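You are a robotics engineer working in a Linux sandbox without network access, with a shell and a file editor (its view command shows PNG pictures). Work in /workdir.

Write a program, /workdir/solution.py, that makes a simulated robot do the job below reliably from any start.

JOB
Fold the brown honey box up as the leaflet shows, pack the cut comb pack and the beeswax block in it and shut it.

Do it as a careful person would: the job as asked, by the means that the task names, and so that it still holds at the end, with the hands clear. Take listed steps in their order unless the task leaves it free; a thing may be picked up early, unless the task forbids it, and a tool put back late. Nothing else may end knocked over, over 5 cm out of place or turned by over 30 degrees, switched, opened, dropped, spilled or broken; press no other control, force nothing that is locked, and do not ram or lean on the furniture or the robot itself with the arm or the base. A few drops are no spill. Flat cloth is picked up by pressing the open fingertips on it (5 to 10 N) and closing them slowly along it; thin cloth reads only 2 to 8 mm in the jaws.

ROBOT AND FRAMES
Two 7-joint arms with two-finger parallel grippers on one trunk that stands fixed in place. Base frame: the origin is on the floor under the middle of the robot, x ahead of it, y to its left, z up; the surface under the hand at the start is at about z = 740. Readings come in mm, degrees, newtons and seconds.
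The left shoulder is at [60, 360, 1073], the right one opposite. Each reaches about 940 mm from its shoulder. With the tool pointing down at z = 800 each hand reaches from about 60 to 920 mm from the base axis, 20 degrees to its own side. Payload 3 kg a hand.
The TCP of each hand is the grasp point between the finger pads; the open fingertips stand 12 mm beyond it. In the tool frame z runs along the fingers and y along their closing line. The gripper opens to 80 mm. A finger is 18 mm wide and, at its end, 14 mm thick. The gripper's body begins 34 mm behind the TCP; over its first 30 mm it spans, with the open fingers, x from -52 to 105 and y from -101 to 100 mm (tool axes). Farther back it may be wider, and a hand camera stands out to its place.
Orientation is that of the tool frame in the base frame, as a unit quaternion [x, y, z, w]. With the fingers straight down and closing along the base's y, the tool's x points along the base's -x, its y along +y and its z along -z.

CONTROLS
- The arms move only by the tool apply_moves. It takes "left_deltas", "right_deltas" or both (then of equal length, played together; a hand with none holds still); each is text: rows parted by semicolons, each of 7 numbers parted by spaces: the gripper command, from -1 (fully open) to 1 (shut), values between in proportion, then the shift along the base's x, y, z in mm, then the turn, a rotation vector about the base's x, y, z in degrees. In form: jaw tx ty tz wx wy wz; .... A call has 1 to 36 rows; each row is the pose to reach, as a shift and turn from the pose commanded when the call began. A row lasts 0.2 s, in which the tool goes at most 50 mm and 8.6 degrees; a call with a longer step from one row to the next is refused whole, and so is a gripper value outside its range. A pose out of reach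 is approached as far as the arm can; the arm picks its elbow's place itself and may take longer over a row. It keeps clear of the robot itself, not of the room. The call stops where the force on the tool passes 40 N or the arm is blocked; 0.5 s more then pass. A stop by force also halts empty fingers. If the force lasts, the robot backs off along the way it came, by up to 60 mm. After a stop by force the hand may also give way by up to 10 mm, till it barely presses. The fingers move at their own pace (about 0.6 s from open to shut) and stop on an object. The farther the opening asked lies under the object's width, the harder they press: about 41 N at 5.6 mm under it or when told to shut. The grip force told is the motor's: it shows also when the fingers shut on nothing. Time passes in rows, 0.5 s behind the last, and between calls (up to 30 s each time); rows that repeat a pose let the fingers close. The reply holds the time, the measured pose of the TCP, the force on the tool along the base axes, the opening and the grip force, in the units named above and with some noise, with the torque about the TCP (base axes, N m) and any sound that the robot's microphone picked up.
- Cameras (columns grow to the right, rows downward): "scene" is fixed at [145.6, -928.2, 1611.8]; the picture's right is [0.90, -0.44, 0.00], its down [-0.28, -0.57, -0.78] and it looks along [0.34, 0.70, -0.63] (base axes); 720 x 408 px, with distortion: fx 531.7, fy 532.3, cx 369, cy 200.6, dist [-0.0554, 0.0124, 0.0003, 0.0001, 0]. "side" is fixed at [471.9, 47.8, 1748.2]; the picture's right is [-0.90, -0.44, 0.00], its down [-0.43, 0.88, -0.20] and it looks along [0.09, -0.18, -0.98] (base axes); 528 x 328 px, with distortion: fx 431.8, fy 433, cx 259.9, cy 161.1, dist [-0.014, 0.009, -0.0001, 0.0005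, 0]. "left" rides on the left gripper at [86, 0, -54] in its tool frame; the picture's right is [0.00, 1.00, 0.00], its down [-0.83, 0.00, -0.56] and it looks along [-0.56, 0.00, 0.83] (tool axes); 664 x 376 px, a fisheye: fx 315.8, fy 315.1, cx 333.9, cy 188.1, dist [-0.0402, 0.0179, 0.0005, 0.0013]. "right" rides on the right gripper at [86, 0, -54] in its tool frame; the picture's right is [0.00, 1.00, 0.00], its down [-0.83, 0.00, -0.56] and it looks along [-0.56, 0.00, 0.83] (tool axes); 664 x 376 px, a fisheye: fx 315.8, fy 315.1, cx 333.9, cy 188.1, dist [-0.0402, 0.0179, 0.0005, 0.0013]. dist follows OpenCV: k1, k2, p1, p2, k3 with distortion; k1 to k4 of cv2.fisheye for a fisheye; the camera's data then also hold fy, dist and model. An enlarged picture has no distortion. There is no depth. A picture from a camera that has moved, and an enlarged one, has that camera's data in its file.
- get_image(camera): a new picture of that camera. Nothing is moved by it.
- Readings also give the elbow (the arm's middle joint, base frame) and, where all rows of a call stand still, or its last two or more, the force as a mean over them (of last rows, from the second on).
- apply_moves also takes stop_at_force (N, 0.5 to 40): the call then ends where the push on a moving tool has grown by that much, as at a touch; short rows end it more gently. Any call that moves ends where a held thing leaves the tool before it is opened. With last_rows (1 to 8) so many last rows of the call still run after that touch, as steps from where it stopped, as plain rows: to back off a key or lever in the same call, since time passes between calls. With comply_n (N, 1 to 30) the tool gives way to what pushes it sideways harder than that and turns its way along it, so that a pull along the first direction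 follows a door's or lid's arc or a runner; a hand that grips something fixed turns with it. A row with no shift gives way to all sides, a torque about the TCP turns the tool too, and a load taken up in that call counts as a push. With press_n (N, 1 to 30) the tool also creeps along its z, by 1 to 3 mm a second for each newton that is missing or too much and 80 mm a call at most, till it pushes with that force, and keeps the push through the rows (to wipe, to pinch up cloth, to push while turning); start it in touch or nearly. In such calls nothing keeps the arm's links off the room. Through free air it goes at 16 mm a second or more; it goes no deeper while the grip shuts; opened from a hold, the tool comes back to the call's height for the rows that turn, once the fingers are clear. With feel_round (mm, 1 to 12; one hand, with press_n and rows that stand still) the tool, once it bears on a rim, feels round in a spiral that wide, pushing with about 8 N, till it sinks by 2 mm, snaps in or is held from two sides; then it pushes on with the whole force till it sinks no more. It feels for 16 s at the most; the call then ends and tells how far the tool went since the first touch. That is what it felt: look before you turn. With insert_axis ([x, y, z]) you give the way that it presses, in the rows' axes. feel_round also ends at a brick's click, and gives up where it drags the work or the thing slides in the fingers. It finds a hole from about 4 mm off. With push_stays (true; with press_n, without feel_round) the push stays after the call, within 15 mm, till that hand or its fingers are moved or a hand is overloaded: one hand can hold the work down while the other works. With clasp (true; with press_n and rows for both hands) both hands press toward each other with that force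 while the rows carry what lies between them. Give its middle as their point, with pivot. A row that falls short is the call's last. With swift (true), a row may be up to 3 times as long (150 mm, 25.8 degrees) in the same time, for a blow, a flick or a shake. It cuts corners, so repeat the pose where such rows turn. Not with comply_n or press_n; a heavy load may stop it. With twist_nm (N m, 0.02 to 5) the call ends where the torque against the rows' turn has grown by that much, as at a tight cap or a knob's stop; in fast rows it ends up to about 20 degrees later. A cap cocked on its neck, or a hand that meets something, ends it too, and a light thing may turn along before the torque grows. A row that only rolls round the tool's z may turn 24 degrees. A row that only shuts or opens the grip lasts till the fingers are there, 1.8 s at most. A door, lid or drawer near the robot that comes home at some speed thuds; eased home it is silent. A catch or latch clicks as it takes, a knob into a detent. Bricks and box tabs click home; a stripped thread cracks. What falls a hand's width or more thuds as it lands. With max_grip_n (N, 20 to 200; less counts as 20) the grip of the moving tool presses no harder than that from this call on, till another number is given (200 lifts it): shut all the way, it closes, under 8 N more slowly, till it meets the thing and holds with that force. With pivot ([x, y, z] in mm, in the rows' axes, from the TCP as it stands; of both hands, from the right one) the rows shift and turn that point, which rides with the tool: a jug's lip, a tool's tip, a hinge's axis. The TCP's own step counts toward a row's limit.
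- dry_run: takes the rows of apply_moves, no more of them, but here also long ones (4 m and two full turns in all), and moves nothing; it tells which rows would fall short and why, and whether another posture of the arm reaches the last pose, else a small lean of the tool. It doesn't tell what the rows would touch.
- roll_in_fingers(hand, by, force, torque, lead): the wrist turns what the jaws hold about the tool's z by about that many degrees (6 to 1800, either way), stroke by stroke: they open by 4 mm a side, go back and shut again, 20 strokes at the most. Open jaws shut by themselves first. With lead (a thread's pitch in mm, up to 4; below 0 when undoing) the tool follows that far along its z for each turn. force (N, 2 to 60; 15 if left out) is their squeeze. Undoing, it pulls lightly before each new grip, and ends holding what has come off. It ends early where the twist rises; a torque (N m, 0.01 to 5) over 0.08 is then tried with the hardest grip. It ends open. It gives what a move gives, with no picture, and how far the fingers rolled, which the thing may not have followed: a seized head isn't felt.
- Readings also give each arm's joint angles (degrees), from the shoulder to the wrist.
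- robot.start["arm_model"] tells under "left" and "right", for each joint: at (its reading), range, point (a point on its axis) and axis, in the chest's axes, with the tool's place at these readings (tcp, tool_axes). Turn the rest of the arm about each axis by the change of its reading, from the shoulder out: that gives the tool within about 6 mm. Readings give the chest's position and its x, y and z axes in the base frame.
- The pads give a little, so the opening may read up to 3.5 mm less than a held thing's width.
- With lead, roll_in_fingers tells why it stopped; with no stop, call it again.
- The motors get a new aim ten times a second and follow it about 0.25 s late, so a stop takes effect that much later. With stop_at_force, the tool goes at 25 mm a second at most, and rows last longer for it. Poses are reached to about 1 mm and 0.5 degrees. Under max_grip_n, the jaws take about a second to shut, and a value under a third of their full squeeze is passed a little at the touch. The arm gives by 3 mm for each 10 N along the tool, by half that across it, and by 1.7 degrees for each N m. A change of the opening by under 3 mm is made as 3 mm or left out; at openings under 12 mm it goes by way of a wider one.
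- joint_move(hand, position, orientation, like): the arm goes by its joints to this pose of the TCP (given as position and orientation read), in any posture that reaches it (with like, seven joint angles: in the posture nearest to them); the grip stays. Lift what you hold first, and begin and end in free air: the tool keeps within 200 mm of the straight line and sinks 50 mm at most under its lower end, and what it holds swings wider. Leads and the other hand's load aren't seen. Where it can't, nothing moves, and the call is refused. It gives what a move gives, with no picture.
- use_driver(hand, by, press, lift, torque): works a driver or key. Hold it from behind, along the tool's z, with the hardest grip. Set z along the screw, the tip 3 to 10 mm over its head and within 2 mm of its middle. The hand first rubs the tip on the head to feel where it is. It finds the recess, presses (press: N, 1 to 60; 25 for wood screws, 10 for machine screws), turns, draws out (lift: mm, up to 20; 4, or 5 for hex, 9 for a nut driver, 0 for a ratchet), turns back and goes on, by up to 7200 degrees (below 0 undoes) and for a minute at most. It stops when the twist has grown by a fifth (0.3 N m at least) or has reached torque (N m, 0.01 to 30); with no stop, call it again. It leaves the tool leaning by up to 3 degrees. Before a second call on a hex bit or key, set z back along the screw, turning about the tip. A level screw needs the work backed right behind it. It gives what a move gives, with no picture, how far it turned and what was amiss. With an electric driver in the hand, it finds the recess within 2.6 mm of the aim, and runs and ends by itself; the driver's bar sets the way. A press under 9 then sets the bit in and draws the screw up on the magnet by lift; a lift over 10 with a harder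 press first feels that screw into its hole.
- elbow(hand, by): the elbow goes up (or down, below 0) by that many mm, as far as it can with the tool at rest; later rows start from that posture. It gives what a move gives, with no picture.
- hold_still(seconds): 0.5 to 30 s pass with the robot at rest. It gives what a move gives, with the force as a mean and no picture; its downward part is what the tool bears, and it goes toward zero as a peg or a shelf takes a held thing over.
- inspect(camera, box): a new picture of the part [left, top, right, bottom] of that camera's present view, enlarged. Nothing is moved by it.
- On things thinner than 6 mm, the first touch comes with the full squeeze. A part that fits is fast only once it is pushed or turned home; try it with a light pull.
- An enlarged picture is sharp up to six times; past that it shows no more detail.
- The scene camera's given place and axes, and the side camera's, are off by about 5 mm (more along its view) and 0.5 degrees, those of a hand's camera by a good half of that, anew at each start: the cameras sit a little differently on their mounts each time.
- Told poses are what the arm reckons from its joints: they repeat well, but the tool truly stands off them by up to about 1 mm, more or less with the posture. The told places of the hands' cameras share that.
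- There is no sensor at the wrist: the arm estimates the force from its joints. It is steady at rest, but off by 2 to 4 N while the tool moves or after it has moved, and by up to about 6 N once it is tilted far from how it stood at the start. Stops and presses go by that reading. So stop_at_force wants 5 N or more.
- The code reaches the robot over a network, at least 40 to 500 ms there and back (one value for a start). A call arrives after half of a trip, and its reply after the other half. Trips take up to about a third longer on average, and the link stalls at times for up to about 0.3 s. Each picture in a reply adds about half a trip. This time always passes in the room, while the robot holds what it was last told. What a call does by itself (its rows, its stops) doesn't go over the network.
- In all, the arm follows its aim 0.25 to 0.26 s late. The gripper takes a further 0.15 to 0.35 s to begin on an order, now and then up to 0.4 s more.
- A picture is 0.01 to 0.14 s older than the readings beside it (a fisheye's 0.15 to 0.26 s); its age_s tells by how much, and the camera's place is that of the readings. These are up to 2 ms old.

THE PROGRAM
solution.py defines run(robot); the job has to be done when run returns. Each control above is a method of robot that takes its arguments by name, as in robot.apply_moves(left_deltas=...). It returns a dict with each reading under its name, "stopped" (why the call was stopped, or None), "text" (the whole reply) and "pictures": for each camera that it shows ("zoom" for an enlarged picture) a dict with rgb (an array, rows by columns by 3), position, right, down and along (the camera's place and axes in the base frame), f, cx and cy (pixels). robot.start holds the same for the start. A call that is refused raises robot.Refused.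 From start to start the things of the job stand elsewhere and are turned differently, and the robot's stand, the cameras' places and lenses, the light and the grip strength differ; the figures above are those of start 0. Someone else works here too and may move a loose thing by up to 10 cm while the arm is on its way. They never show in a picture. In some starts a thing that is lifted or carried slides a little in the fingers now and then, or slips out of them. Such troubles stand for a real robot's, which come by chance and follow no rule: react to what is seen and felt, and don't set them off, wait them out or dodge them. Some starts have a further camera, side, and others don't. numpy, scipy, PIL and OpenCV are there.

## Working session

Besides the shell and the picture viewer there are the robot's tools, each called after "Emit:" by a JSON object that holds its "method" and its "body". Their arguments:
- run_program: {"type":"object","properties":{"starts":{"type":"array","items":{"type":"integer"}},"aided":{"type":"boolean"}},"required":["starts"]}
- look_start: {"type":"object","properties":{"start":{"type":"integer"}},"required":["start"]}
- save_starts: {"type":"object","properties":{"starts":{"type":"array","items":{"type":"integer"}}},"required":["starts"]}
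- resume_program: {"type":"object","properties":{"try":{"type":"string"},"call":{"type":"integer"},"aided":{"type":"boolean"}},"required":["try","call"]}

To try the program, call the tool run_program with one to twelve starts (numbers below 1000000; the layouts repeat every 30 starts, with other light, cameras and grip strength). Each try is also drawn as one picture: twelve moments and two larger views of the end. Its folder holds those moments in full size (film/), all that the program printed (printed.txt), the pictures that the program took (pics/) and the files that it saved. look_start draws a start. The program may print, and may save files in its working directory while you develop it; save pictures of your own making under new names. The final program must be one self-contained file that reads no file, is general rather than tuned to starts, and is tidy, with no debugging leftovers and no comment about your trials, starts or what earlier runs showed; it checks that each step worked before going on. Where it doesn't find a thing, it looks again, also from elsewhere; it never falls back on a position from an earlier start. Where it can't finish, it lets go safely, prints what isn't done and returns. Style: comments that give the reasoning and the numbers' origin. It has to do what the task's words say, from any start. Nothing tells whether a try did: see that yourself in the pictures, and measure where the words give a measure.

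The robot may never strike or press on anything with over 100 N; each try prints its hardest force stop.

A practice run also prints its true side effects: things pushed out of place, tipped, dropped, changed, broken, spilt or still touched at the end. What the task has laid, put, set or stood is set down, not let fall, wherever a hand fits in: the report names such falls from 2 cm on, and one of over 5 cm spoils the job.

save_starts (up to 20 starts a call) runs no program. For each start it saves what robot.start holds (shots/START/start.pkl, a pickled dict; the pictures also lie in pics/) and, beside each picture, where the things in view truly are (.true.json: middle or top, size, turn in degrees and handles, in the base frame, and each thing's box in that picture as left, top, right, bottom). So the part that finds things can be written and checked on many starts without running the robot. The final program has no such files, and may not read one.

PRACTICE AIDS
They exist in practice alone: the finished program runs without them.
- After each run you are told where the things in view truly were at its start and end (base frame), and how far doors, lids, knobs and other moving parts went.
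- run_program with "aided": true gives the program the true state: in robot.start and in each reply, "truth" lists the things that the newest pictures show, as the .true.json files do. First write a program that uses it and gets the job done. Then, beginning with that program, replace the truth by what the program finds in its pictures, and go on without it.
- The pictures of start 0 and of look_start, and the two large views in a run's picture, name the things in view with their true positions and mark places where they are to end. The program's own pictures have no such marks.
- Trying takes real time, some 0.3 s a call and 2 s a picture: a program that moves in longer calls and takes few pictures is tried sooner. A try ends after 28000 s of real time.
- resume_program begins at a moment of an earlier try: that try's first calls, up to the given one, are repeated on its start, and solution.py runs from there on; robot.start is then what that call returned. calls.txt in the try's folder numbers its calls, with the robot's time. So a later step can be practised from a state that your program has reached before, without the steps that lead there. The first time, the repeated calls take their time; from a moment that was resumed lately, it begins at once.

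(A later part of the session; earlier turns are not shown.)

```bash
cd /workdir; wc -l src/*.py; cat src/a_core.py
```

```text
  187 src/a_core.py
  294 src/b_vision.py
  274 src/c_job.py
  423 src/d_fold.py
  255 src/e_shut.py
 1433 total
"""Folds the honey box from its flat blank, packs the comb pack and the wax block in it and shuts it.

Lengths are in mm, angles in degrees, forces in N. Most places are given in the box's own frame: the
origin lies on the table under the middle of the bottom, Y runs towards the lid, X along the back wall.
A waypoint is (TCP position, tool rotation, finger gap), with a gap of None to leave the fingers alone.
"""
import itertools
import re

import cv2
import numpy as np
from scipy.optimize import brentq
from scipy.spatial.transform import Rotation

HANDS = ("left", "right")
OUTWARD = {"left": 1, "right": -1}
UP = np.array([0.0, 0.0, 1.0])
TABLE = 740.0       # height of the table top
TIP = 12.3          # the fingertips stand this far beyond the TCP
FINGER = 14.0       # thickness of a fingertip along the closing line
CORNER = 9.0        # half the width of a fingertip
GIVE = 0.3          # the arm yields this many mm per N along the tool, so depth sets a pressing force


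class Trouble(Exception):
    """A step cannot go on as planned."""


def cs(angle):
    return np.array([np.cos(np.radians(angle)), np.sin(np.radians(angle))])


def wrap(angle, period=360):
    return (angle + period / 2) % period - period / 2


def turn(axis, angle):
    """Rotation matrix about a unit axis."""
    return cv2.Rodrigues(np.asarray(axis, float) * np.radians(angle))[0]


def steps(first, last, step):
    """Values from just after first up to last, at most one step apart."""
    return np.linspace(first, last, int(abs(last - first) / step) + 2)[1:]


def shifted(waypoint, by, gap=None):
    return waypoint[0] + by, waypoint[1], gap


class Frame:
    """A place on the table and a turn about the vertical."""

    def __init__(self, x, y, yaw):
        self.origin = np.array([x, y, TABLE], float)
        self.yaw = yaw
        self.axes = turn(UP, yaw)

    def vector(self, x, y, z=0.0):
        return self.axes @ [x, y, z]

    def point(self, x, y, z=0.0):
        return self.origin + self.vector(x, y, z)

    def local(self, point):
        return (point - self.origin) @ self.axes

    def tool(self, azimuth, lean=0.0):
        """Fingers down, the hand camera towards azimuth, the wrist leaning towards the camera's side."""
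        return self.axes @ turn(UP, azimuth) @ turn([0, 1, 0], lean) @ np.diag([1.0, -1.0, -1.0])

    def tip(self, x, y, z, azimuth, lean=0.0, gap=None, corner=0):
        """Waypoint with the fingertips' middle at x, y, z; corner +1 or -1 puts their camera-side or far edge there."""
        rotation = self.tool(azimuth, lean)
        return self.point(x, y, z) - rotation @ [corner * CORNER, 0, TIP], rotation, gap


WORLD = Frame(0, 0, 0)


def easy_azimuth(hand, place):
    """The camera azimuth in the middle of the wrist's range (about 160 degrees either way) at that place."""
    return np.degrees(np.arctan2(place[1] - 360 * OUTWARD[hand], place[0] - 60)) + 135 * OUTWARD[hand]


def swing_between(hand, start, goal):
    """Splits the turn between two waypoints into a yaw that avoids the wrist's stop and a remaining rotation vector."""
    first, last = (easy_azimuth(hand, position) + wrap(np.degrees(np.arctan2(rotation[1, 0], rotation[0, 0]))
                                                       - easy_azimuth(hand, position))
                   for position, rotation, _ in (start, goal))
    return last - first, Rotation.from_matrix(turn(UP, first - last) @ goal[1] @ start[1].T).as_rotvec()


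class Arms:
    """Moves the hands along waypoints and keeps the newest readings."""

    def __init__(self, robot):
        self.robot = robot
        self.readings = dict(robot.start)
        self.clicks = 0     # how many have been heard so far
        self.aim = {hand: (*self.pose(hand), self.gap(hand)) for hand in HANDS}

    def pose(self, hand):
        return (np.array(self.readings[hand + "_position"], float),
                Rotation.from_quat(self.readings[hand + "_orientation"]).as_matrix())

    def gap(self, hand):
        return self.readings[hand + "_finger_gap"]

    def grip(self, hand):
        return self.readings[hand + "_finger_force"]

    def push(self, hand):
        """How hard the hand bears down."""
        return self.readings[hand + "_force"][2]

    def call(self, control, **arguments):
        try:
            reply = getattr(self.robot, control)(**arguments)
        except self.robot.Refused as refusal:
            raise Trouble(f"{control} was refused: {refusal}") from refusal
        self.readings.update(reply)
        self.clicks += sum(line.count("click") for line in reply["text"].splitlines() if line.startswith("heard"))
        return reply

    def wait(self, seconds):
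        self.call("hold_still", seconds=seconds)

    def move(self, hand, *path, **options):
        self.move_both({hand: path}, **options)

    def move_both(self, paths, mm=40, deg=8, laden=False, **options):
        """Plays equally long paths together, at most mm and deg per row (0.2 s)."""
        rows = {hand: [self.aim[hand]] for hand in paths}
        per_call = 36
        for goals in zip(*paths.values()):
            legs = [(rows[hand], rows[hand][-1], goal, *swing_between(hand, rows[hand][-1], goal))
                    for hand, goal in zip(paths, goals)]
            angle = max(np.hypot(yaw, np.degrees(np.linalg.norm(tilt))) for *_, yaw, tilt in legs)
            length = max(np.linalg.norm(goal[0] - start[0]) for _, start, goal, *_ in legs)
            count = int(np.ceil(max(1.0, angle / deg, length / mm) - 1e-6))
            if angle > 120:     # keeps each call's rotation vectors under half a turn
                per_call = 20
            for made, start, goal, yaw, tilt in legs:
                made += [(start[0] + t * (goal[0] - start[0]), turn(UP, t * yaw) @ cv2.Rodrigues(t * tilt)[0] @ start[1],
                          start[2] if goal[2] is None else goal[2]) for t in np.arange(1, count + 1) / count]
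        total = len(next(iter(rows.values())))
        for first in range(1, total, per_call):
            self.send({hand: made[first:first + per_call] for hand, made in rows.items()}, laden, options)

    def send(self, rows, laden, options):
        deltas = {}
        for hand, made in rows.items():
            position, rotation, _ = self.aim[hand]
            deltas[hand + "_deltas"] = "; ".join(
                " ".join(f"{value:.3f}" for value in (
                    np.clip(1 - gap / 40, -1, 1), *(p - position),
                    *Rotation.from_matrix(r @ rotation.T).as_rotvec(degrees=True)))
                for p, r, gap in made)
        reply = self.call("apply_moves", **deltas, **options)
        self.aim.update({hand: made[-1] for hand, made in rows.items()})
        intended = dict(self.aim)
        short = [line for line in reply["text"].splitlines() if "out of reach" in line]
        for hand in HANDS:      # after a stop or a row that fell short, the robot counts from where the hand really is
            if reply["stopped"] or any(line.startswith(hand) for line in short):
                self.read_aim(hand)
        slip = re.search(r"row (\d+).*left the tool", reply["stopped"] or "")
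        if slip and not laden:      # card that yields between the fingers is reported like a dropped load
            for hand in set(HANDS) - set(rows):     # the stop also takes the pressure off the other hand
                self.move(hand, intended[hand], mm=1.3)
            self.move_both({hand: made[int(slip[1]) - 1:] for hand, made in rows.items()}, **options)
        elif reply["stopped"] or short:
            raise Trouble(reply["stopped"] or short[0])

    def read_aim(self, hand):
        """Infers what the robot aims at from where the hand is and how far its load has made it yield."""
        position, rotation = self.pose(hand)
        force, axis = np.array(self.readings[hand + "_force"]), rotation[:, 2]
        if np.linalg.norm(force) > 8:       # less may be the estimate's own error
            position = position - GIVE / 2 * (force + (force @ axis) * axis)
        self.aim[hand] = position, rotation, self.aim[hand][2]

    def settle(self, hand):
        """For a hand at rest in free air: drops any difference between our aim and the robot's."""
        (position, rotation), aim = self.pose(hand), self.aim[hand]
        if np.linalg.norm(position - aim[0]) > 1.8 or Rotation.from_matrix(rotation @ aim[1].T).magnitude() > np.radians(0.8):
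            self.aim[hand] = position, rotation, aim[2]
```

```bash
cd /workdir; cat src/c_job.py
```

```text
# ---------------------------------------------------------------------------------------------- seeing and checking

REST = {hand: WORLD.tip(420, 330 * OUTWARD[hand], 230, 90 * OUTWARD[hand]) for hand in HANDS}
AWAY = {hand: WORLD.tip(420, 450 * OUTWARD[hand], 230, 90 * OUTWARD[hand]) for hand in HANDS}
REST_JOINTS = [13, -26, -9, 159, -5, 46, -81]      # either arm at rest with its elbow straight above the shoulder
LENS, GAZE = np.array([86.0, 0.0, -54.0]), np.array([-0.47, 0.0, 0.88])     # tool axes; GAZE passes clear of the fingers


def viewpoint(target, azimuth, distance, lean=0):
    rotation = WORLD.tool(azimuth, lean)
    return target - rotation @ (LENS + distance * GAZE), rotation, 80


class Bench:
    """The arms, their cameras and what is known about the box."""

    def __init__(self, robot):
        self.arms = Arms(robot)
        self.move, self.move_both, self.wait = self.arms.move, self.arms.move_both, self.arms.wait
        self.mounts = {hand: np.zeros(6) for hand in HANDS}
        self.state = dict.fromkeys(PLACE + CREASES, 0.0)
        self.holder = None              # the hand that pins the box
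        self.packed = {}                # where in the box each of the goods lies
        self.near = self.far = None     # x of the table's near edge, and of the nearest thing standing behind
        self.work = None                # the frame in which the box is to lie while it is folded

    @property
    def box(self):
        return frame_of(self.state)

    def view(self, hand, *path):
        """Takes a picture at the end of a path; a repeated last row lets the camera come to rest."""
        if path:
            self.move(hand, *path, path[-1])
            self.arms.settle(hand)
        return View(self.arms.call("get_image", camera=hand)["pictures"][hand], self.mounts[hand])

    def rest(self, *hands):
        """Takes hands from free air to their rest. Wide moves leave an elbow swung aside, where the other arm
        or a joint's end would later stop it, so the arm's posture is restored as well."""
        hands = [hand for hand in hands if np.linalg.norm(self.arms.aim[hand][0] - REST[hand][0]) > 5]
        if hands:
            self.move_both({hand: 2 * [REST[hand]] for hand in hands})
        if self.holder in hands:
            self.holder = None
        for hand in hands:
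            self.arms.settle(hand)
            if np.abs(np.subtract(self.arms.readings[hand + "_joint angles"], REST_JOINTS)).max() > 20:
                position, rotation, _ = REST[hand]
                self.arms.call("joint_move", hand=hand, position=position.tolist(), like=REST_JOINTS,
                               orientation=Rotation.from_matrix(rotation).as_quat().tolist())
                self.arms.aim[hand] = position, rotation, self.arms.aim[hand][2]
                self.arms.settle(hand)

    def overview(self, x=500, y=300):
        """Both halves of the table from above."""
        self.move_both({hand: 2 * [WORLD.tip(x, y * OUTWARD[hand], 300, 90 * OUTWARD[hand], -10, 80)] for hand in HANDS})
        return [self.view(hand) for hand in HANDS]

    def search(self, what, finder):
        """Looks over the whole table, from other places too, until finder(views) gives a result."""
        for x, y in ((500, 300), (420, 220), (600, 400)):
            views = self.overview(x, y)
            found = finder(views)
            if found is not None:
                return found, views
        raise Trouble(f"the {what} is not to be seen")

    def survey(self):
        """Finds the flat blank, calibrates both cameras on it and measures the free part of the table."""
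        place, first_views = self.search("blank", find_blank)
        self.state.update(place)
        middle = self.box.point(0, MIDDLE)
        self.move_both({hand: [AWAY[hand]] for hand in HANDS})
        seen = []
        for hand, first in zip(HANDS, first_views):
            # Seen from three sides, a mount error shifts the blank three ways, which tells the two apart.
            views = [self.view(hand, viewpoint(middle, (90 + swing) * OUTWARD[hand], distance))
                     for swing, distance in ((-60, 340), (0, 280), (70, 340))] + [first]
            self.state, self.mounts[hand], agreeing = fit_box(
                views, self.state, {"x": 15, "y": 15, "yaw": 5}, self.mounts[hand])
            self.move(hand, AWAY[hand])
            if agreeing < 0.7:
                raise Trouble("the pictures of the blank do not agree with each other")
            seen += views
        x, y = np.moveaxis(TABLE_GRID.xy, -1, 0)
        green = np.max([view.sample(view.table, TABLE_GRID.xy) for view in seen], axis=0) > 0.5
        solid = cv2.morphologyEx(green.astype(np.uint8), cv2.MORPH_OPEN, np.ones((11, 11)))     # drops the grass
        self.near = x[0, np.argmax(solid[np.abs(y[:, 0]) < 400].mean(0) > 0.4)]
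        covered = ~green & (TABLE_GRID.paint([piece[:, :2] for piece in box_pieces(self.state)]) == 0)
        bulky = cv2.morphologyEx(covered.astype(np.uint8), cv2.MORPH_OPEN, np.ones((15, 15))) > 0      # drops the goods
        self.far = np.min(x[bulky & (x > self.near + 300) & (np.abs(y) < 220)], initial=900)
        # The hands need 165 mm of table before the box's middle and 205 mm of air behind it.
        self.work = Frame(min(max(470, self.near + 165), self.far - 205), -45, 0)

    def match(self, views, loose):
        """Updates the state from the views, trying every angle for the loose creases. False if they don't fit it."""
        middle = self.box.point(0, MIDDLE)[:2]
        grid = Grid(middle - 360, middle + 360, 2)
        layers = [view.card - view.table for view in views]
        spread = {"x": 15, "y": 15, "yaw": 5,
                  **{name: 10 if name in loose else 4 if abs(self.state[name]) > 4 else 0.5 for name in CREASES}}
        slide = [{name: step * np.arange(-8, 9)} for step in (14, 4, 2) for name in PLACE if name != "yaw" or step < 9]
        best, most = None, 0.6
        for moves in ([], slide):   # the second round follows a box that has been moved
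            state = climb(views, layers, grid, box_pieces, self.state, moves)
            for _ in range(2):      # the angles tell best once the place is right
                sweep = [{name: np.arange(-20 if "ear" in name else 0, 130, 4) - state[name]} for name in loose]
                if "lid" in loose:      # either of these creases can stand in for the other, so they are tried together
                    sweep = [{name: np.arange(0, 100, 6) - state[name] for name in ("back wall", "lid")}] + sweep
                state, _, agreeing = fit_box(views, climb(views, layers, grid, box_pieces, state, sweep), spread)
            if agreeing > most:
                best, most = state, agreeing
            if most > 0.85:
                break
        self.state = best or self.state
        return best is not None

    def look(self, hand, viewpoints, *loose):
        """Measures the box from some viewpoints; failing that, from higher up."""
        if self.match([self.view(hand, waypoint) for waypoint in viewpoints], loose):
            return
        self.withdraw()
        self.search("box", lambda views: self.match(views, loose) or None)
        self.rest(*HANDS)

    def look_over(self, hand, y, *loose):
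        """Measures the box from above. Two opposite views cancel what is left of the camera's mount error."""
        self.rest(*HANDS)
        self.look(hand, [viewpoint(self.box.point(0, y), self.box.yaw + azimuth * OUTWARD[hand], 300, -12)
                         for azimuth in (0, 180)], *loose)
        self.rest(hand)

    def withdraw(self):
        """Takes both hands to rest. The one that pins the box leaves last, so that the box cannot come along."""
        waiting = sorted(HANDS, key=lambda hand: hand == self.holder)
        for _ in range(6):
            hand = waiting.pop(0)
            try:
                self.draw_out(hand)
            except Trouble:     # the other hand may be in the way
                waiting.append(hand)
            if not waiting:
                return
        raise Trouble("a hand is caught")

    def draw_out(self, hand):
        """Eases the fingers and backs the hand out along its own axis."""
        position, rotation = self.arms.pose(hand)
        gap = self.arms.gap(hand)
        if position[2] < TABLE + 170:
            here, axis = (position, rotation, None), rotation[:, 2]
            self.move(hand, shifted(here, -3 * axis), shifted(here, -4 * axis, min(80, gap + 25) if gap > 1 else 0),
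                      *(shifted(here, -back * axis) for back in (5, 6, 15, 70)), mm=6, max_grip_n=200)
            self.move(hand, shifted(self.arms.aim[hand], 80 * UP))
        self.rest(hand)

    def repeat(self, goal, done, act, recheck, tries=3):
        """Acts until done() holds. An attempt that is cut short is followed by a retreat and by recheck()."""
        for _ in range(tries):
            if done():
                return
            try:
                act()
            except Trouble as trouble:
                print(f"{goal}: {trouble}")
                self.withdraw()
                recheck()
        if not done():
            raise Trouble(f"no success with {goal}")

    def hold_down(self, hand, y):
        """The fingertips pin the card to the table with about 20 N. They land slowly, as the table is hard."""
        self.holder, azimuth = hand, 90 * OUTWARD[hand]
        self.move(hand, *(self.box.tip(0, y, z, azimuth, gap=80) for z in (70, 6)))
        self.move(hand, self.box.tip(0, y, CARD - 28 * GIVE, azimuth), mm=1.3)

    def lift_off(self, hand, height=70):
        self.move(hand, shifted(self.arms.aim[hand], height * UP))
        self.rest(hand)


# ---------------------------------------------------------------------------------------------- moving the goods

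PARK_Y = -400       # the goods wait here, beyond the right hand's lowest moves and short of the table's end
GRIP_Z = 9.0        # fingertip height when gripping the goods: clear of the blank, 8 to 11 mm of pad on their sides


class Porter(Bench):
    """Finds, grips, carries and sets down the comb pack and the wax block."""

    def locate(self, name):
        return self.search(name, lambda views: find_block(name, views))[0]

    def grasp(self, hand, name, place):
        """Grips one of the goods last seen at place, following it if it is moved meanwhile."""
        width, height = GOODS[name][1:]
        for _ in range(5):
            easy = easy_azimuth(hand, place.origin)
            place = Frame(*place.origin[:2], easy + wrap(place.yaw - easy, 180))
            above = np.linalg.norm(self.arms.pose(hand)[0][:2] - place.origin[:2]) < 30
            path = [place.tip(0, 0, z, 0, gap=80) for z in ([height + 12] if above else [130, height + 12])]
            found = find_block(name, [self.view(hand, *path)]) or find_block(name, [self.view(hand, place.tip(0, 0, 200, 0))])
            if found is None:
                break
            place, last = Frame(*found.origin[:2], place.yaw + wrap(found.yaw - place.yaw, 180)), place
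            if np.linalg.norm(place.origin - last.origin) > 12 or abs(place.yaw - last.yaw) > 10:
                continue
            self.move(hand, place.tip(0, 0, height + 8, 0))
            self.move(hand, place.tip(0, 0, GRIP_Z, 0), mm=2, stop_at_force=10)
            self.move(hand, place.tip(0, 0, GRIP_Z, 0, gap=0), max_grip_n=20)
            if abs(self.arms.gap(hand) - width) < 4:
                return place
            self.move(hand, place.tip(0, 0, GRIP_Z, 0, gap=80), place.tip(0, 0, GRIP_Z, 0), place.tip(0, 0, 60, 0))
        raise Trouble(f"no grip on the {name}")

    def carry(self, hand, name, *path, mm=30):
        """Moves with one of the goods in the hand. If the move is cut short, it is lowered before the hand lets go."""
        def held():
            return self.arms.gap(hand) > GOODS[name][1] - 6

        try:
            self.move(hand, *path, mm=mm, laden=True)
        except Trouble:
            if held():
                above = self.arms.pose(hand)[0][2] - TIP - TABLE - GRIP_Z
                self.move(hand, shifted(self.arms.aim[hand], -above * UP), mm=2, stop_at_force=6)
            raise
        if not held():
            raise Trouble(f"the {name} has slipped out")

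    def bring(self, hand, name, place, to, yaw=None):
        """Carries one of the goods to a spot on the table, low enough for a slip to do no harm."""
        self.move_both({each: [AWAY[each]] for each in HANDS if each != hand})
        place = self.grasp(hand, name, place)
        goal = Frame(*to, place.yaw if yaw is None else yaw)
        halfway = Frame(to[0], max(to[1], PARK_Y + 110), goal.yaw)    # enters the parking row square, past the neighbour
        self.carry(hand, name, *(frame.tip(0, 0, GRIP_Z + 12, 0) for frame in (place, halfway, goal)),
                   goal.tip(0, 0, GRIP_Z + 5, 0))
        self.move(hand, goal.tip(0, 0, GRIP_Z, 0), mm=1.5)
        self.move(hand, goal.tip(0, 0, GRIP_Z, 0, gap=80), max_grip_n=200)
        return find_block(name, [self.view(hand, goal.tip(0, 0, 130, 0))])

    def handover_spot(self):
        """A free spot on the table that both hands reach well."""
        x, y = np.moveaxis(TABLE_GRID.xy, -1, 0)
        taken = TABLE_GRID.paint([piece[:, :2] for piece in box_pieces(self.state)])
        room = cv2.distanceTransform(1 - taken, cv2.DIST_L2, 5) * TABLE_GRID.cell
        room = np.min([room, x - self.near - 20, self.far - 70 - x, np.full(x.shape, 60)], axis=0)
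        reach = np.hypot(x - 60, np.abs(y) + 360)
        return TABLE_GRID.xy.reshape(-1, 2)[np.argmax(room - np.abs(reach - 520) / 20)]

    def park(self, name, x):
        """Puts one of the goods on the right, from where the right hand can later pack it without passing the lid."""
        place = self.locate(name)
        within_reach = False

        def act():
            nonlocal place, within_reach
            if within_reach or place.origin[1] < 60:
                place = self.bring("right", name, place, (x, PARK_Y), -90) or self.locate(name)
            else:
                place = self.bring("left", name, place, self.handover_spot()) or self.locate(name)
                within_reach = True

        def recheck():
            nonlocal place, within_reach
            place, within_reach = self.locate(name), False

        self.repeat(f"setting the {name} aside", lambda: np.linalg.norm(place.origin[:2] - [x, PARK_Y]) < 25,
                    act, recheck, tries=6)
        return place
```

```bash
cd /workdir; cat src/d_fold.py
```

```text
# ---------------------------------------------------------------------------------------------- folding

def spring_back(angle):
    """Where a crease comes to rest after it was held at an angle for some seconds (measured on this card)."""
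    return 0.6 * (angle - 14) + 5


class Crease:
    """A crease lying on the table, and the hand poses that curl the panel beyond it up.

    No finger gets under flat card. So the inner finger pins the card some way back from the crease, the outer
    pad grips the panel's cut edge by friction, and the hand rolls about the inner finger while it closes."""

    def __init__(self, box, x, y, outward, azimuth, width):
        self.hinge, self.outward, self.width = box.point(x, y), box.vector(*outward), width
        self.upright = box.tool(azimuth)
        # Seen from well behind the crease, each degree moves the panel's edge by most of a millimetre.
        self.lookout = viewpoint(self.hinge - 140 * self.outward, box.yaw + azimuth, 260, -5)

    def tips(self, out, z, gap):
        """Upright hand with the outer pad that far out from the crease."""
        return self.hinge + (out - gap / 2) * self.outward + (z + TIP) * UP, self.upright, gap

    def pose(self, roll, gap, back, z, asked=None):
        """Hand rolled about the inner fingertip's outer edge, which stands back from the crease at height z."""
        rolled = turn(np.cross(self.outward, UP), roll)
        pivot = self.hinge - back * self.outward + z * UP
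        return (pivot + rolled @ ((FINGER + gap / 2) * self.outward + TIP * UP), rolled @ self.upright,
                gap if asked is None else asked)

    def gap_at(self, angle, roll, back):
        """The opening at which the outer pad just touches the panel's edge."""
        return np.dot([self.width, CARD / 2], cs(angle - roll)) + back * cs(roll)[0] - FINGER

    def curl(self, first, last, back, most_roll):
        """(angle, roll, gap) along a stroke. The edge keeps its spot on the pad until the roll reaches its limit,
        then slides up it; once the panel has passed the finger's direction, the fingertip pushes on its face."""
        spot = max(self.width * cs(first)[1] - 1, 0)
        for angle in steps(first, last, 3):
            if angle > 90 + most_roll:
                cos, sin = cs(angle)
                radius = back * cs(most_roll)[1]
                x, z = back + radius * cos + CARD / 2 * sin, radius * sin - CARD / 2 * (cos + 1)
                yield angle, np.degrees(np.arctan2(z, x)), np.hypot(x, z) - FINGER
            else:
                roll = most_roll if angle >= 100 else min(most_roll, brentq(
                    lambda r: self.width * cs(angle - r)[1] - back * cs(r)[1] - spot, -20, 60))
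                yield angle, roll, self.gap_at(angle, roll, back)


PIN_Z = -8.0    # aimed height of the pinning finger: 11 mm under the card's top, which gives 20 to 25 N


class Folder(Porter):
    """The folds of the leaflet."""

    def bite(self, hand, crease, angle, back):
        """Pins the card and squeezes the panel's edge with 10 to 20 N. Returns the opening asked and the roll."""
        gap = crease.gap_at(angle, 0, back)
        # The outer tip skims the table, the inner one hovers, and the pad nudges the card into line.
        # Fingers that slide while they press would set off the force stop.
        skim = -np.degrees(6.5 / (gap + 2 * FINGER))
        self.move(hand, crease.tips(45, 110, gap), *(crease.pose(skim, gap, back - 5, z) for z in (50, 12)))
        self.move(hand, crease.pose(skim, gap, back - 5, 5.3), mm=1.2)
        crease.hinge = crease.hinge - 3.5 * crease.outward
        self.move(hand, crease.pose(skim, gap, back, 5.3), mm=1.5)
        roll = -np.degrees(1.45 / gap) if angle < 4 else 0.4       # keeps the pad down past a flat edge
        self.move(hand, crease.pose(roll, gap, back, 0.5), crease.pose(roll, gap, back, PIN_Z + 2), mm=1.5)
        crease.hinge = crease.hinge + np.clip((self.arms.push(hand) - 18) * GIVE, -2, 3) * UP
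        self.move(hand, crease.pose(roll, gap, back, PIN_Z), mm=1.5)
        for asked in gap - 3.1 * np.arange(1, 4):       # the jaws' least step; a longer one tears the pinning finger loose
            self.move(hand, crease.pose(roll, gap, back, PIN_Z, asked), max_grip_n=20)
            if self.arms.grip(hand) > 8:
                break
        return asked, roll

    def stroke(self, hand, crease, angle, last, back, most_roll, hold=3):
        """Curls a panel from its present angle up to last, holds it there and lets it spring back."""
        if angle < 60:
            asked, first_roll = self.bite(hand, crease, angle, back)
        else:   # a standing panel is simply pushed over
            self.move(hand, crease.tips(40, 110, 70), crease.pose(0, 70, back, 70),
                      *(crease.pose(20, 62, back, z) for z in (20, 6)))
            self.move(hand, crease.pose(20, 62, back, -5), mm=1.5)
            asked, first_roll, angle = 62, 0, min(angle, 80)
        path = list(crease.curl(angle, last, back, most_roll))
        forth = []
        for reached, roll, gap in path:
            wanted = gap - np.interp(reached, [40, 90], [5.5, 1.5])     # less squeeze once the edge has to slide
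            z = PIN_Z - np.interp(roll, [0, 6], [0, 1.5]) + np.interp(reached, [30, 60], [0, 2.5])
            forth.append(crease.pose(roll + first_roll * np.clip(1 - roll / 5, 0, 1), gap, back, z,
                                     asked if reached < 25 and gap > path[0][2] - 1.5 else min(asked, wanted)))
        self.move(hand, *forth)
        self.wait(hold)
        if last > 90:   # let go while bent this far, the panel would fling the whole card along
            self.move(hand, *(crease.pose(max(roll, 20), gap, back, -5)
                              for reached, roll, gap in path[::-2] if reached > spring_back(last) - 8))
        end = self.arms.aim[hand]
        self.move(hand, shifted(end, 18 * UP), mm=3, max_grip_n=200)
        self.move(hand, shifted(end, 50 * UP + 12 * crease.outward, 80), crease.tips(45, 110, 80))

    # Step 2: the sides.

    def side_crease(self, sign, azimuth):
        return Crease(self.box, sign * HALF_X, 0, (sign, 0), azimuth, WALL)

    def lift_side(self, sign, azimuth=-90):
        """Curls a side up until its edge stands above the pads, so that the fingers can close on it."""
        name = SIDE_NAMES[sign] + " side"

        def recheck():
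            self.look("right", [self.side_crease(sign, azimuth).lookout], name)

        def act():
            # From flat the pad holds only the edge's lowest millimetres, so a short stroke comes first.
            last, back, hold = (32, 30, 0.5) if self.state[name] < 6 else (75, 44, 3)
            self.stroke("right", self.side_crease(sign, azimuth), self.state[name], last, back, 31, hold)
            self.state[name] = spring_back(last)
            recheck()

        recheck()
        self.fold(f"lifting the {name}", lambda: self.state[name] > 32, act, recheck, tries=9)

    def slide(self, sign, azimuth, places=()):
        """Shuts the fingers on a raised side, which sets it upright, and slides the box by it through some places."""
        name = SIDE_NAMES[sign] + " side"
        crease = self.side_crease(sign, azimuth)
        low = 3.8 if self.state[name] < 70 else 10      # the outer finger has to get under a side that still leans
        self.move("right", crease.tips(42, 100, 80), crease.tips(42, low + 5, 80))
        self.move("right", crease.tips(42, low, 80), mm=1.5)
        self.move("right", *2 * [crease.tips(2, low, 0)], max_grip_n=20)
        if not 1.5 < self.arms.gap("right") < 6:
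            raise Trouble("the side is not between the fingers")
        self.move("right", crease.tips(2, low + 3, 0), mm=1.5)      # so that the inner finger does not drag the card on opening
        if places:
            self.move("right", *(place.tip(sign * (HALF_X + 2), 0, low + 3, azimuth) for place in places), mm=25, laden=True)
            self.state.update(x=places[-1].origin[0], y=places[-1].origin[1], yaw=places[-1].yaw)
        self.move("right", shifted(self.arms.aim["right"], 0, gap=80), max_grip_n=200)
        self.move("right", shifted(self.arms.aim["right"], 90 * UP))
        self.state[name] = max(self.state[name], spring_back(90))
        self.look("right", [self.side_crease(sign, azimuth).lookout], name)

    def in_place(self, distance, angle):
        return np.linalg.norm(self.box.origin - self.work.origin) < distance and abs(wrap(self.box.yaw)) < angle

    def bring_blank(self):
        """Raises one side and slides the blank by it to the work place, lid to the left."""
        sign = min((1, -1), key=lambda s: self.box.point(s * HALF_X, 0) @ [1, 0.3, 0])    # away from the leaflet
        name = SIDE_NAMES[sign] + " side"

        def grip_azimuth():
            # A turn beyond the wrist's range begins with the hand the other way round and takes two grips.
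            return -90 if -125 < wrap(self.box.yaw) < 105 else 90 - 360 * (wrap(self.box.yaw) > 0)

        def act():
            azimuth = grip_azimuth()
            self.lift_side(sign, azimuth)
            yaw, middle = wrap(self.box.yaw), self.box.point(0, MIDDLE)[:2]
            last_yaw = 0 if azimuth == -90 else yaw - 75 * np.sign(yaw)
            end = self.work.point(0, MIDDLE)[:2]
            swing_x = min(end[0], self.far - SWEEP - 25) if abs(yaw) > 10 else end[0]
            stations = [(min(swing_x, middle[0]), middle[1], yaw), (swing_x, end[1], yaw),
                        *((swing_x, end[1], angle) for angle in steps(yaw, last_yaw, 6))]
            if last_yaw == 0:
                stations.append((*end, 0))
            self.slide(sign, azimuth, [Frame(*Frame(*station).point(0, -MIDDLE)[:2], station[2]) for station in stations])

        self.rest(*HANDS)
        self.move("left", AWAY["left"])
        self.repeat("bringing the blank to the work place", lambda: self.in_place(20, 6), act,
                    lambda: self.look("right", [self.side_crease(sign, grip_azimuth()).lookout], name), tries=5)

    def keep_in_place(self):
        """Every fold nudges the box. Once it has strayed, it is slid back by a standing side. True if that was done."""
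        standing = [sign for sign, side in SIDE_NAMES.items() if self.state[side + " side"] > 70]
        if not standing or self.in_place(25, 8):
            return False
        self.rest(*HANDS)
        self.slide(standing[0], -90, [self.work])
        self.rest("right")
        return True

    def fold(self, goal, done, act, recheck, tries):
        """Repeats a fold until it is done, each time with the box at the work place."""
        def attempt():
            if self.keep_in_place():
                recheck()
            act()

        self.repeat(goal, done, attempt, recheck, tries)

    def fold_sides(self):
        for sign in sorted(SIDE_NAMES, key=lambda s: -self.state[SIDE_NAMES[s] + " side"]):     # the raised one first
            self.fold_side(sign)

    def fold_side(self, sign):
        """Bends a side far over the bottom, so that it springs back to upright."""
        name = SIDE_NAMES[sign] + " side"
        last = 160

        def act():
            nonlocal last
            if self.state[name] < 45:
                self.lift_side(sign)
                self.slide(sign, -90)
            crease = self.side_crease(sign, -90)

            def pushing(angle):     # the fingertip on the side's outer face, 35 mm from the crease
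                cos, sin = cs(angle)
                return crease.tips(35 * cos + CARD / 2 * sin, 35 * sin + CARD / 2 * (1 - cos), 60)

            self.move("right", crease.tips(42, 100, 60))
            self.hold_down("left", 150)
            self.move("right", crease.tips(42, 12, 60))
            self.move("right", *(crease.tips(out, z, 60) for out, z in ((28, 20), (15, 29), (2, 35))),
                      *map(pushing, steps(90, last, 4)), mm=5)
            self.wait(5)
            self.move("right", *map(pushing, steps(last, 85, 10)), crease.tips(20, 35, 60), crease.tips(20, 70, 60), mm=8)
            self.lift_off("left")
            self.state[name] = 88
            for ear in ("front ear", "back ear"):   # they meet the flat walls and are bent back a little
                self.state[f"{SIDE_NAMES[sign]} {ear}"] = -10
            self.look_over("right", 10, name)
            last = min(172, last + (90 - self.state[name]) / 0.6)

        self.rest(*HANDS)
        self.fold(f"folding the {name}", lambda: self.state[name] > 84, act, lambda: self.look_over("right", 10, name), tries=5)

    # Step 3: the ears.

    def fold_ears(self, end):
        """Sweeps both ears of one end (-1 front, 1 back) in to 145 degrees, while the other hand pins the other end."""
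        hand, holder, length, part = ("right", "left", 56, "front ear") if end < 0 else ("left", "right", 49, "back ear")
        names = {sign: f"{side} {part}" for sign, side in SIDE_NAMES.items()}
        swept = set()

        def folded(name):   # an ear over flat card hardly shows, so the picture alone does not count
            return name in swept and self.state[name] > 65

        def pushing(sign, angle):
            cos, sin = cs(angle)
            if angle <= 90:
                # With the pad's corner, low down: a push high up would tip the side and wedge the ear on the card.
                radius = length - 20
                x, z, gap = 77 - radius * sin + CARD / 2 * cos - 22, 7, 44
            else:   # with the back of the shut fingers, which are 20 mm thick at the ear's top
                radius = length - np.interp(angle, [91, 120], [28, 16])
                x, z, gap = np.interp(angle, [90, 150], [79, 82]) - radius * sin + CARD / 2 * cos - 20, 16, 0
            y = EAR_Y + radius * cos + CARD / 2 * sin + CORNER + 0.5
            return self.box.tip(sign * x, end * y, z, 90 * OUTWARD[hand], gap=gap)

        def recheck():
            self.look_over(hand, 10 * end, *names.values())

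        def act():
            self.move(hand, self.box.tip(0, end * 100, 120, 90 * OUTWARD[hand], gap=44))
            self.hold_down(holder, -end * 130)
            for sign, name in names.items():
                if folded(name):
                    continue
                first = min(self.state[name], -10) - 22
                self.move(hand, *(shifted(pushing(sign, first), z * UP, 44) for z in (60, 4)), mm=25)
                self.move(hand, *(pushing(sign, angle) for angle in (first, *steps(first, 90, 15), 91, 105, 120, 132, 145)), mm=5)
                self.wait(4)
                # Back along the arc: rising with the ear still pressing on them, the fingers would pull the side open.
                clear = shifted(pushing(sign, 91), self.box.vector(0, end * 9))
                self.move(hand, *(pushing(sign, angle) for angle in (132, 120, 105)), clear, shifted(clear, 50 * UP), mm=10)
                self.state[name] = spring_back(145)
                swept.add(name)
            self.lift_off(holder)
            recheck()

        recheck()
        self.fold(f"folding the {part}s", lambda: all(map(folded, names.values())), act, recheck, tries=4)

    # Steps 4 and 5: the double front wall.

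    def lift_front_edge(self):
        """Raises the far end of the front wall for a finger to get under. The pinning finger stands between the ears."""
        def crease():
            return Crease(self.box, 0, ROLL_Y, (0, -1), -180, 45)

        def recheck():
            self.look("right", [crease().lookout], "inner wall")

        def act():
            angle = self.state["inner wall"]
            self.stroke("right", crease(), angle if angle > 4 else 0, 60 if angle < 10 else 70, 38, 31)
            self.state["inner wall"] = spring_back(55)
            recheck()

        recheck()
        self.fold("lifting the front edge", lambda: self.state["inner wall"] > 20, act, recheck, tries=7)

    def raise_front(self):
        """Gets under the front edge with the shut fingers and sweeps the wall up and its end over the ears."""
        box = self.box

        def pushing(y, z, lean):
            return box.tip(0, y, z, -90, lean, 0, corner=-1)

        self.move("right", pushing(-170, 90, 10), pushing(-170, 12, 14), mm=25)
        self.holder = "left"
        self.move("left", *(box.tip(0, 39, z, 90, 18, 50) for z in (80, 13)), mm=25)   # both lean, or the wrists would meet
        self.move("left", box.tip(0, 39, -3, 90, 18), mm=1.3)
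        self.move("right", *(pushing(*step) for step in (
            (-155, 10, 14), (-143, 16, 14), (-130, 30, 16), (-112, 48, 20), (-90, 58, 22), (-62, 64, 25),
            (-42, 63, 26), (-29, 57, 26), (-22, 48, 26))), mm=5)
        self.wait(6)
        self.move("right", pushing(-35, 70, 20), pushing(-80, 90, 20), pushing(-120, 100, 10), mm=8)
        self.lift_off("left", 85)
        self.state.update({"front wall": 60, "wall top": 26, "inner wall": 28})

    def lock_front(self):
        """Rolls the inner wall down between the fingers and presses its tabs into the slots."""
        box = self.box

        def pinch(y, z, tilt, gap, asked=None, lean=0):
            # y and z place the lower edge of the pad inside the box; tilt leans the hand back over the outer one.
            rotation = turn(box.vector(1, 0), tilt) @ box.tool(-180, lean)
            middle = box.point(0, *([y, z] - gap / 2 * cs(tilt)))
            return middle - TIP * rotation[:, 2], rotation, gap if asked is None else asked

        self.move("right", pinch(-110, 130, 0, 40))
        self.hold_down("left", 160)
        # The outer pad goes low and stands the wall up before the inner one turns the wall's end down over the ears.
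        self.move("right", pinch(-105, 64, 40, 40))
        self.move("right", *(pinch(*step) for step in ((-70, 64, 40, 40), (-50, 63, 40, 40), (-35, 61, 40, 40))), mm=4)
        for step in ((-29, 56, 29, 40), (-26, 49, 20, 40), (-25, 42, 17, 40), (-26, 33, 13, 40), (-30, 25, 8, 34),
                     (-36, 19, 5, 28), (-45, 14, 2, 19), (-50, 17, 0, 13)):
            self.move("right", pinch(*step), mm=3)
        self.state.update({"front wall": 90, "wall top": 82, "inner wall": 98})
        # Leaning sideways brings the palm onto the wall's top, while the pads keep the tabs over their slots.
        self.move("right", pinch(-50, 17, 0, 13, lean=-20), deg=4)
        for z in (12, 10, 8, 6):
            self.move("right", pinch(-50, z, 0, 13, lean=-20), mm=1)
            if self.arms.push("right") > 12:
                break
        position, rotation, _ = pinch(-53.3, z, 0, 9.5, lean=-20)
        self.move("right", (position, rotation, 0), max_grip_n=20)
        # The pads' friction would take up a straight push. Rolling about them levers the palm down instead.
        for roll in range(2, 22, 2):
            position = position + np.clip((self.arms.push("right") - 21) * GIVE, -0.7, 2) * UP
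            self.move("right", (position, turn(box.vector(0, 1), roll) @ rotation, 0), deg=1)
            if self.arms.clicks >= 2:   # takes the strain off first, or the box jumps when the pads let go
                self.move("right", (position + 2 * UP, turn(box.vector(0, 1), max(roll - 6, 0)) @ rotation, 0), deg=1)
                break
        self.move("right", shifted(self.arms.aim["right"], 0, gap=20), max_grip_n=200)
        self.move("right", pinch(-43, 27, 0, 30, lean=-30), pinch(-43, 90, 0, 30), mm=10)
        self.lift_off("left")

    def seat_front(self):
        """The tabs click about 1 mm before they are fully down. The fingertips press them home, one over each."""
        def pressing(z):
            return self.box.tip(0, -57, z, -90, gap=68)

        self.move("right", pressing(110), pressing(51))
        for z in (38, 36, 34.5, 33.5):      # arm and card together give 1 mm for every 2.3 N
            self.move("right", pressing(z), mm=1)
            if self.arms.push("right") > 27:
                break
        self.wait(2)
        self.move("right", pressing(52), mm=3)
        self.lift_off("right")
        self.state.update({"wall top": 87, "inner wall": 92})

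    def fold_front(self):
        def locked():   # each of the two tabs clicks as it takes
            return self.arms.clicks >= 2 and self.state["front wall"] > 84

        def recheck():
            self.look_over("right", -20, "front wall")
            if self.state["front wall"] < 80 and self.state["wall top"] > 60:   # the wall has unrolled again
                self.state.update({"wall top": 35, "inner wall": 65})
                recheck()

        def act():
            if self.state["front wall"] < 40:
                self.raise_front()
            else:
                self.lock_front()
            recheck()
            if locked():
                self.seat_front()

        self.lift_front_edge()
        recheck()
        self.arms.clicks = 0
        self.fold("locking the front wall", locked, act, recheck, tries=7)

    # Step 7: the lid's wings and flap.

    def fold_lid_part(self, name, goal, least):
        """Creases a wing or the flap, with the lid lying on the table, so that it comes to rest near goal."""
        last = (goal - 5) / 0.6 + (10 if name != "flap" else 11)

        def crease():
            if name == "flap":
                return Crease(self.box, 0, FLAP_Y, (0, 1), 180, 34)
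            sign = 1 if name == "right wing" else -1
            return Crease(self.box, sign * WING_X, 172, (sign, 0), 90, 35)

        def recheck():
            self.look("left", [crease().lookout], name)

        def act():
            nonlocal last
            angle = self.state[name]
            if angle < 12:
                self.stroke("left", crease(), angle if angle > 5 else 0, 42, 34, 30, 0.5)
                self.state[name] = spring_back(42)
                recheck()
                return
            # On the wings the hand stays close and flat, or its body would push the other wing down.
            self.stroke("left", crease(), angle, last, *((52, 30) if name == "flap" else (46, 26)), hold=4)
            self.state[name] = goal
            recheck()
            last = min(164, last + max(goal - self.state[name], 0) / 0.6)

        recheck()
        self.fold(f"folding the {name}", lambda: self.state[name] > least, act, recheck, tries=9)
```

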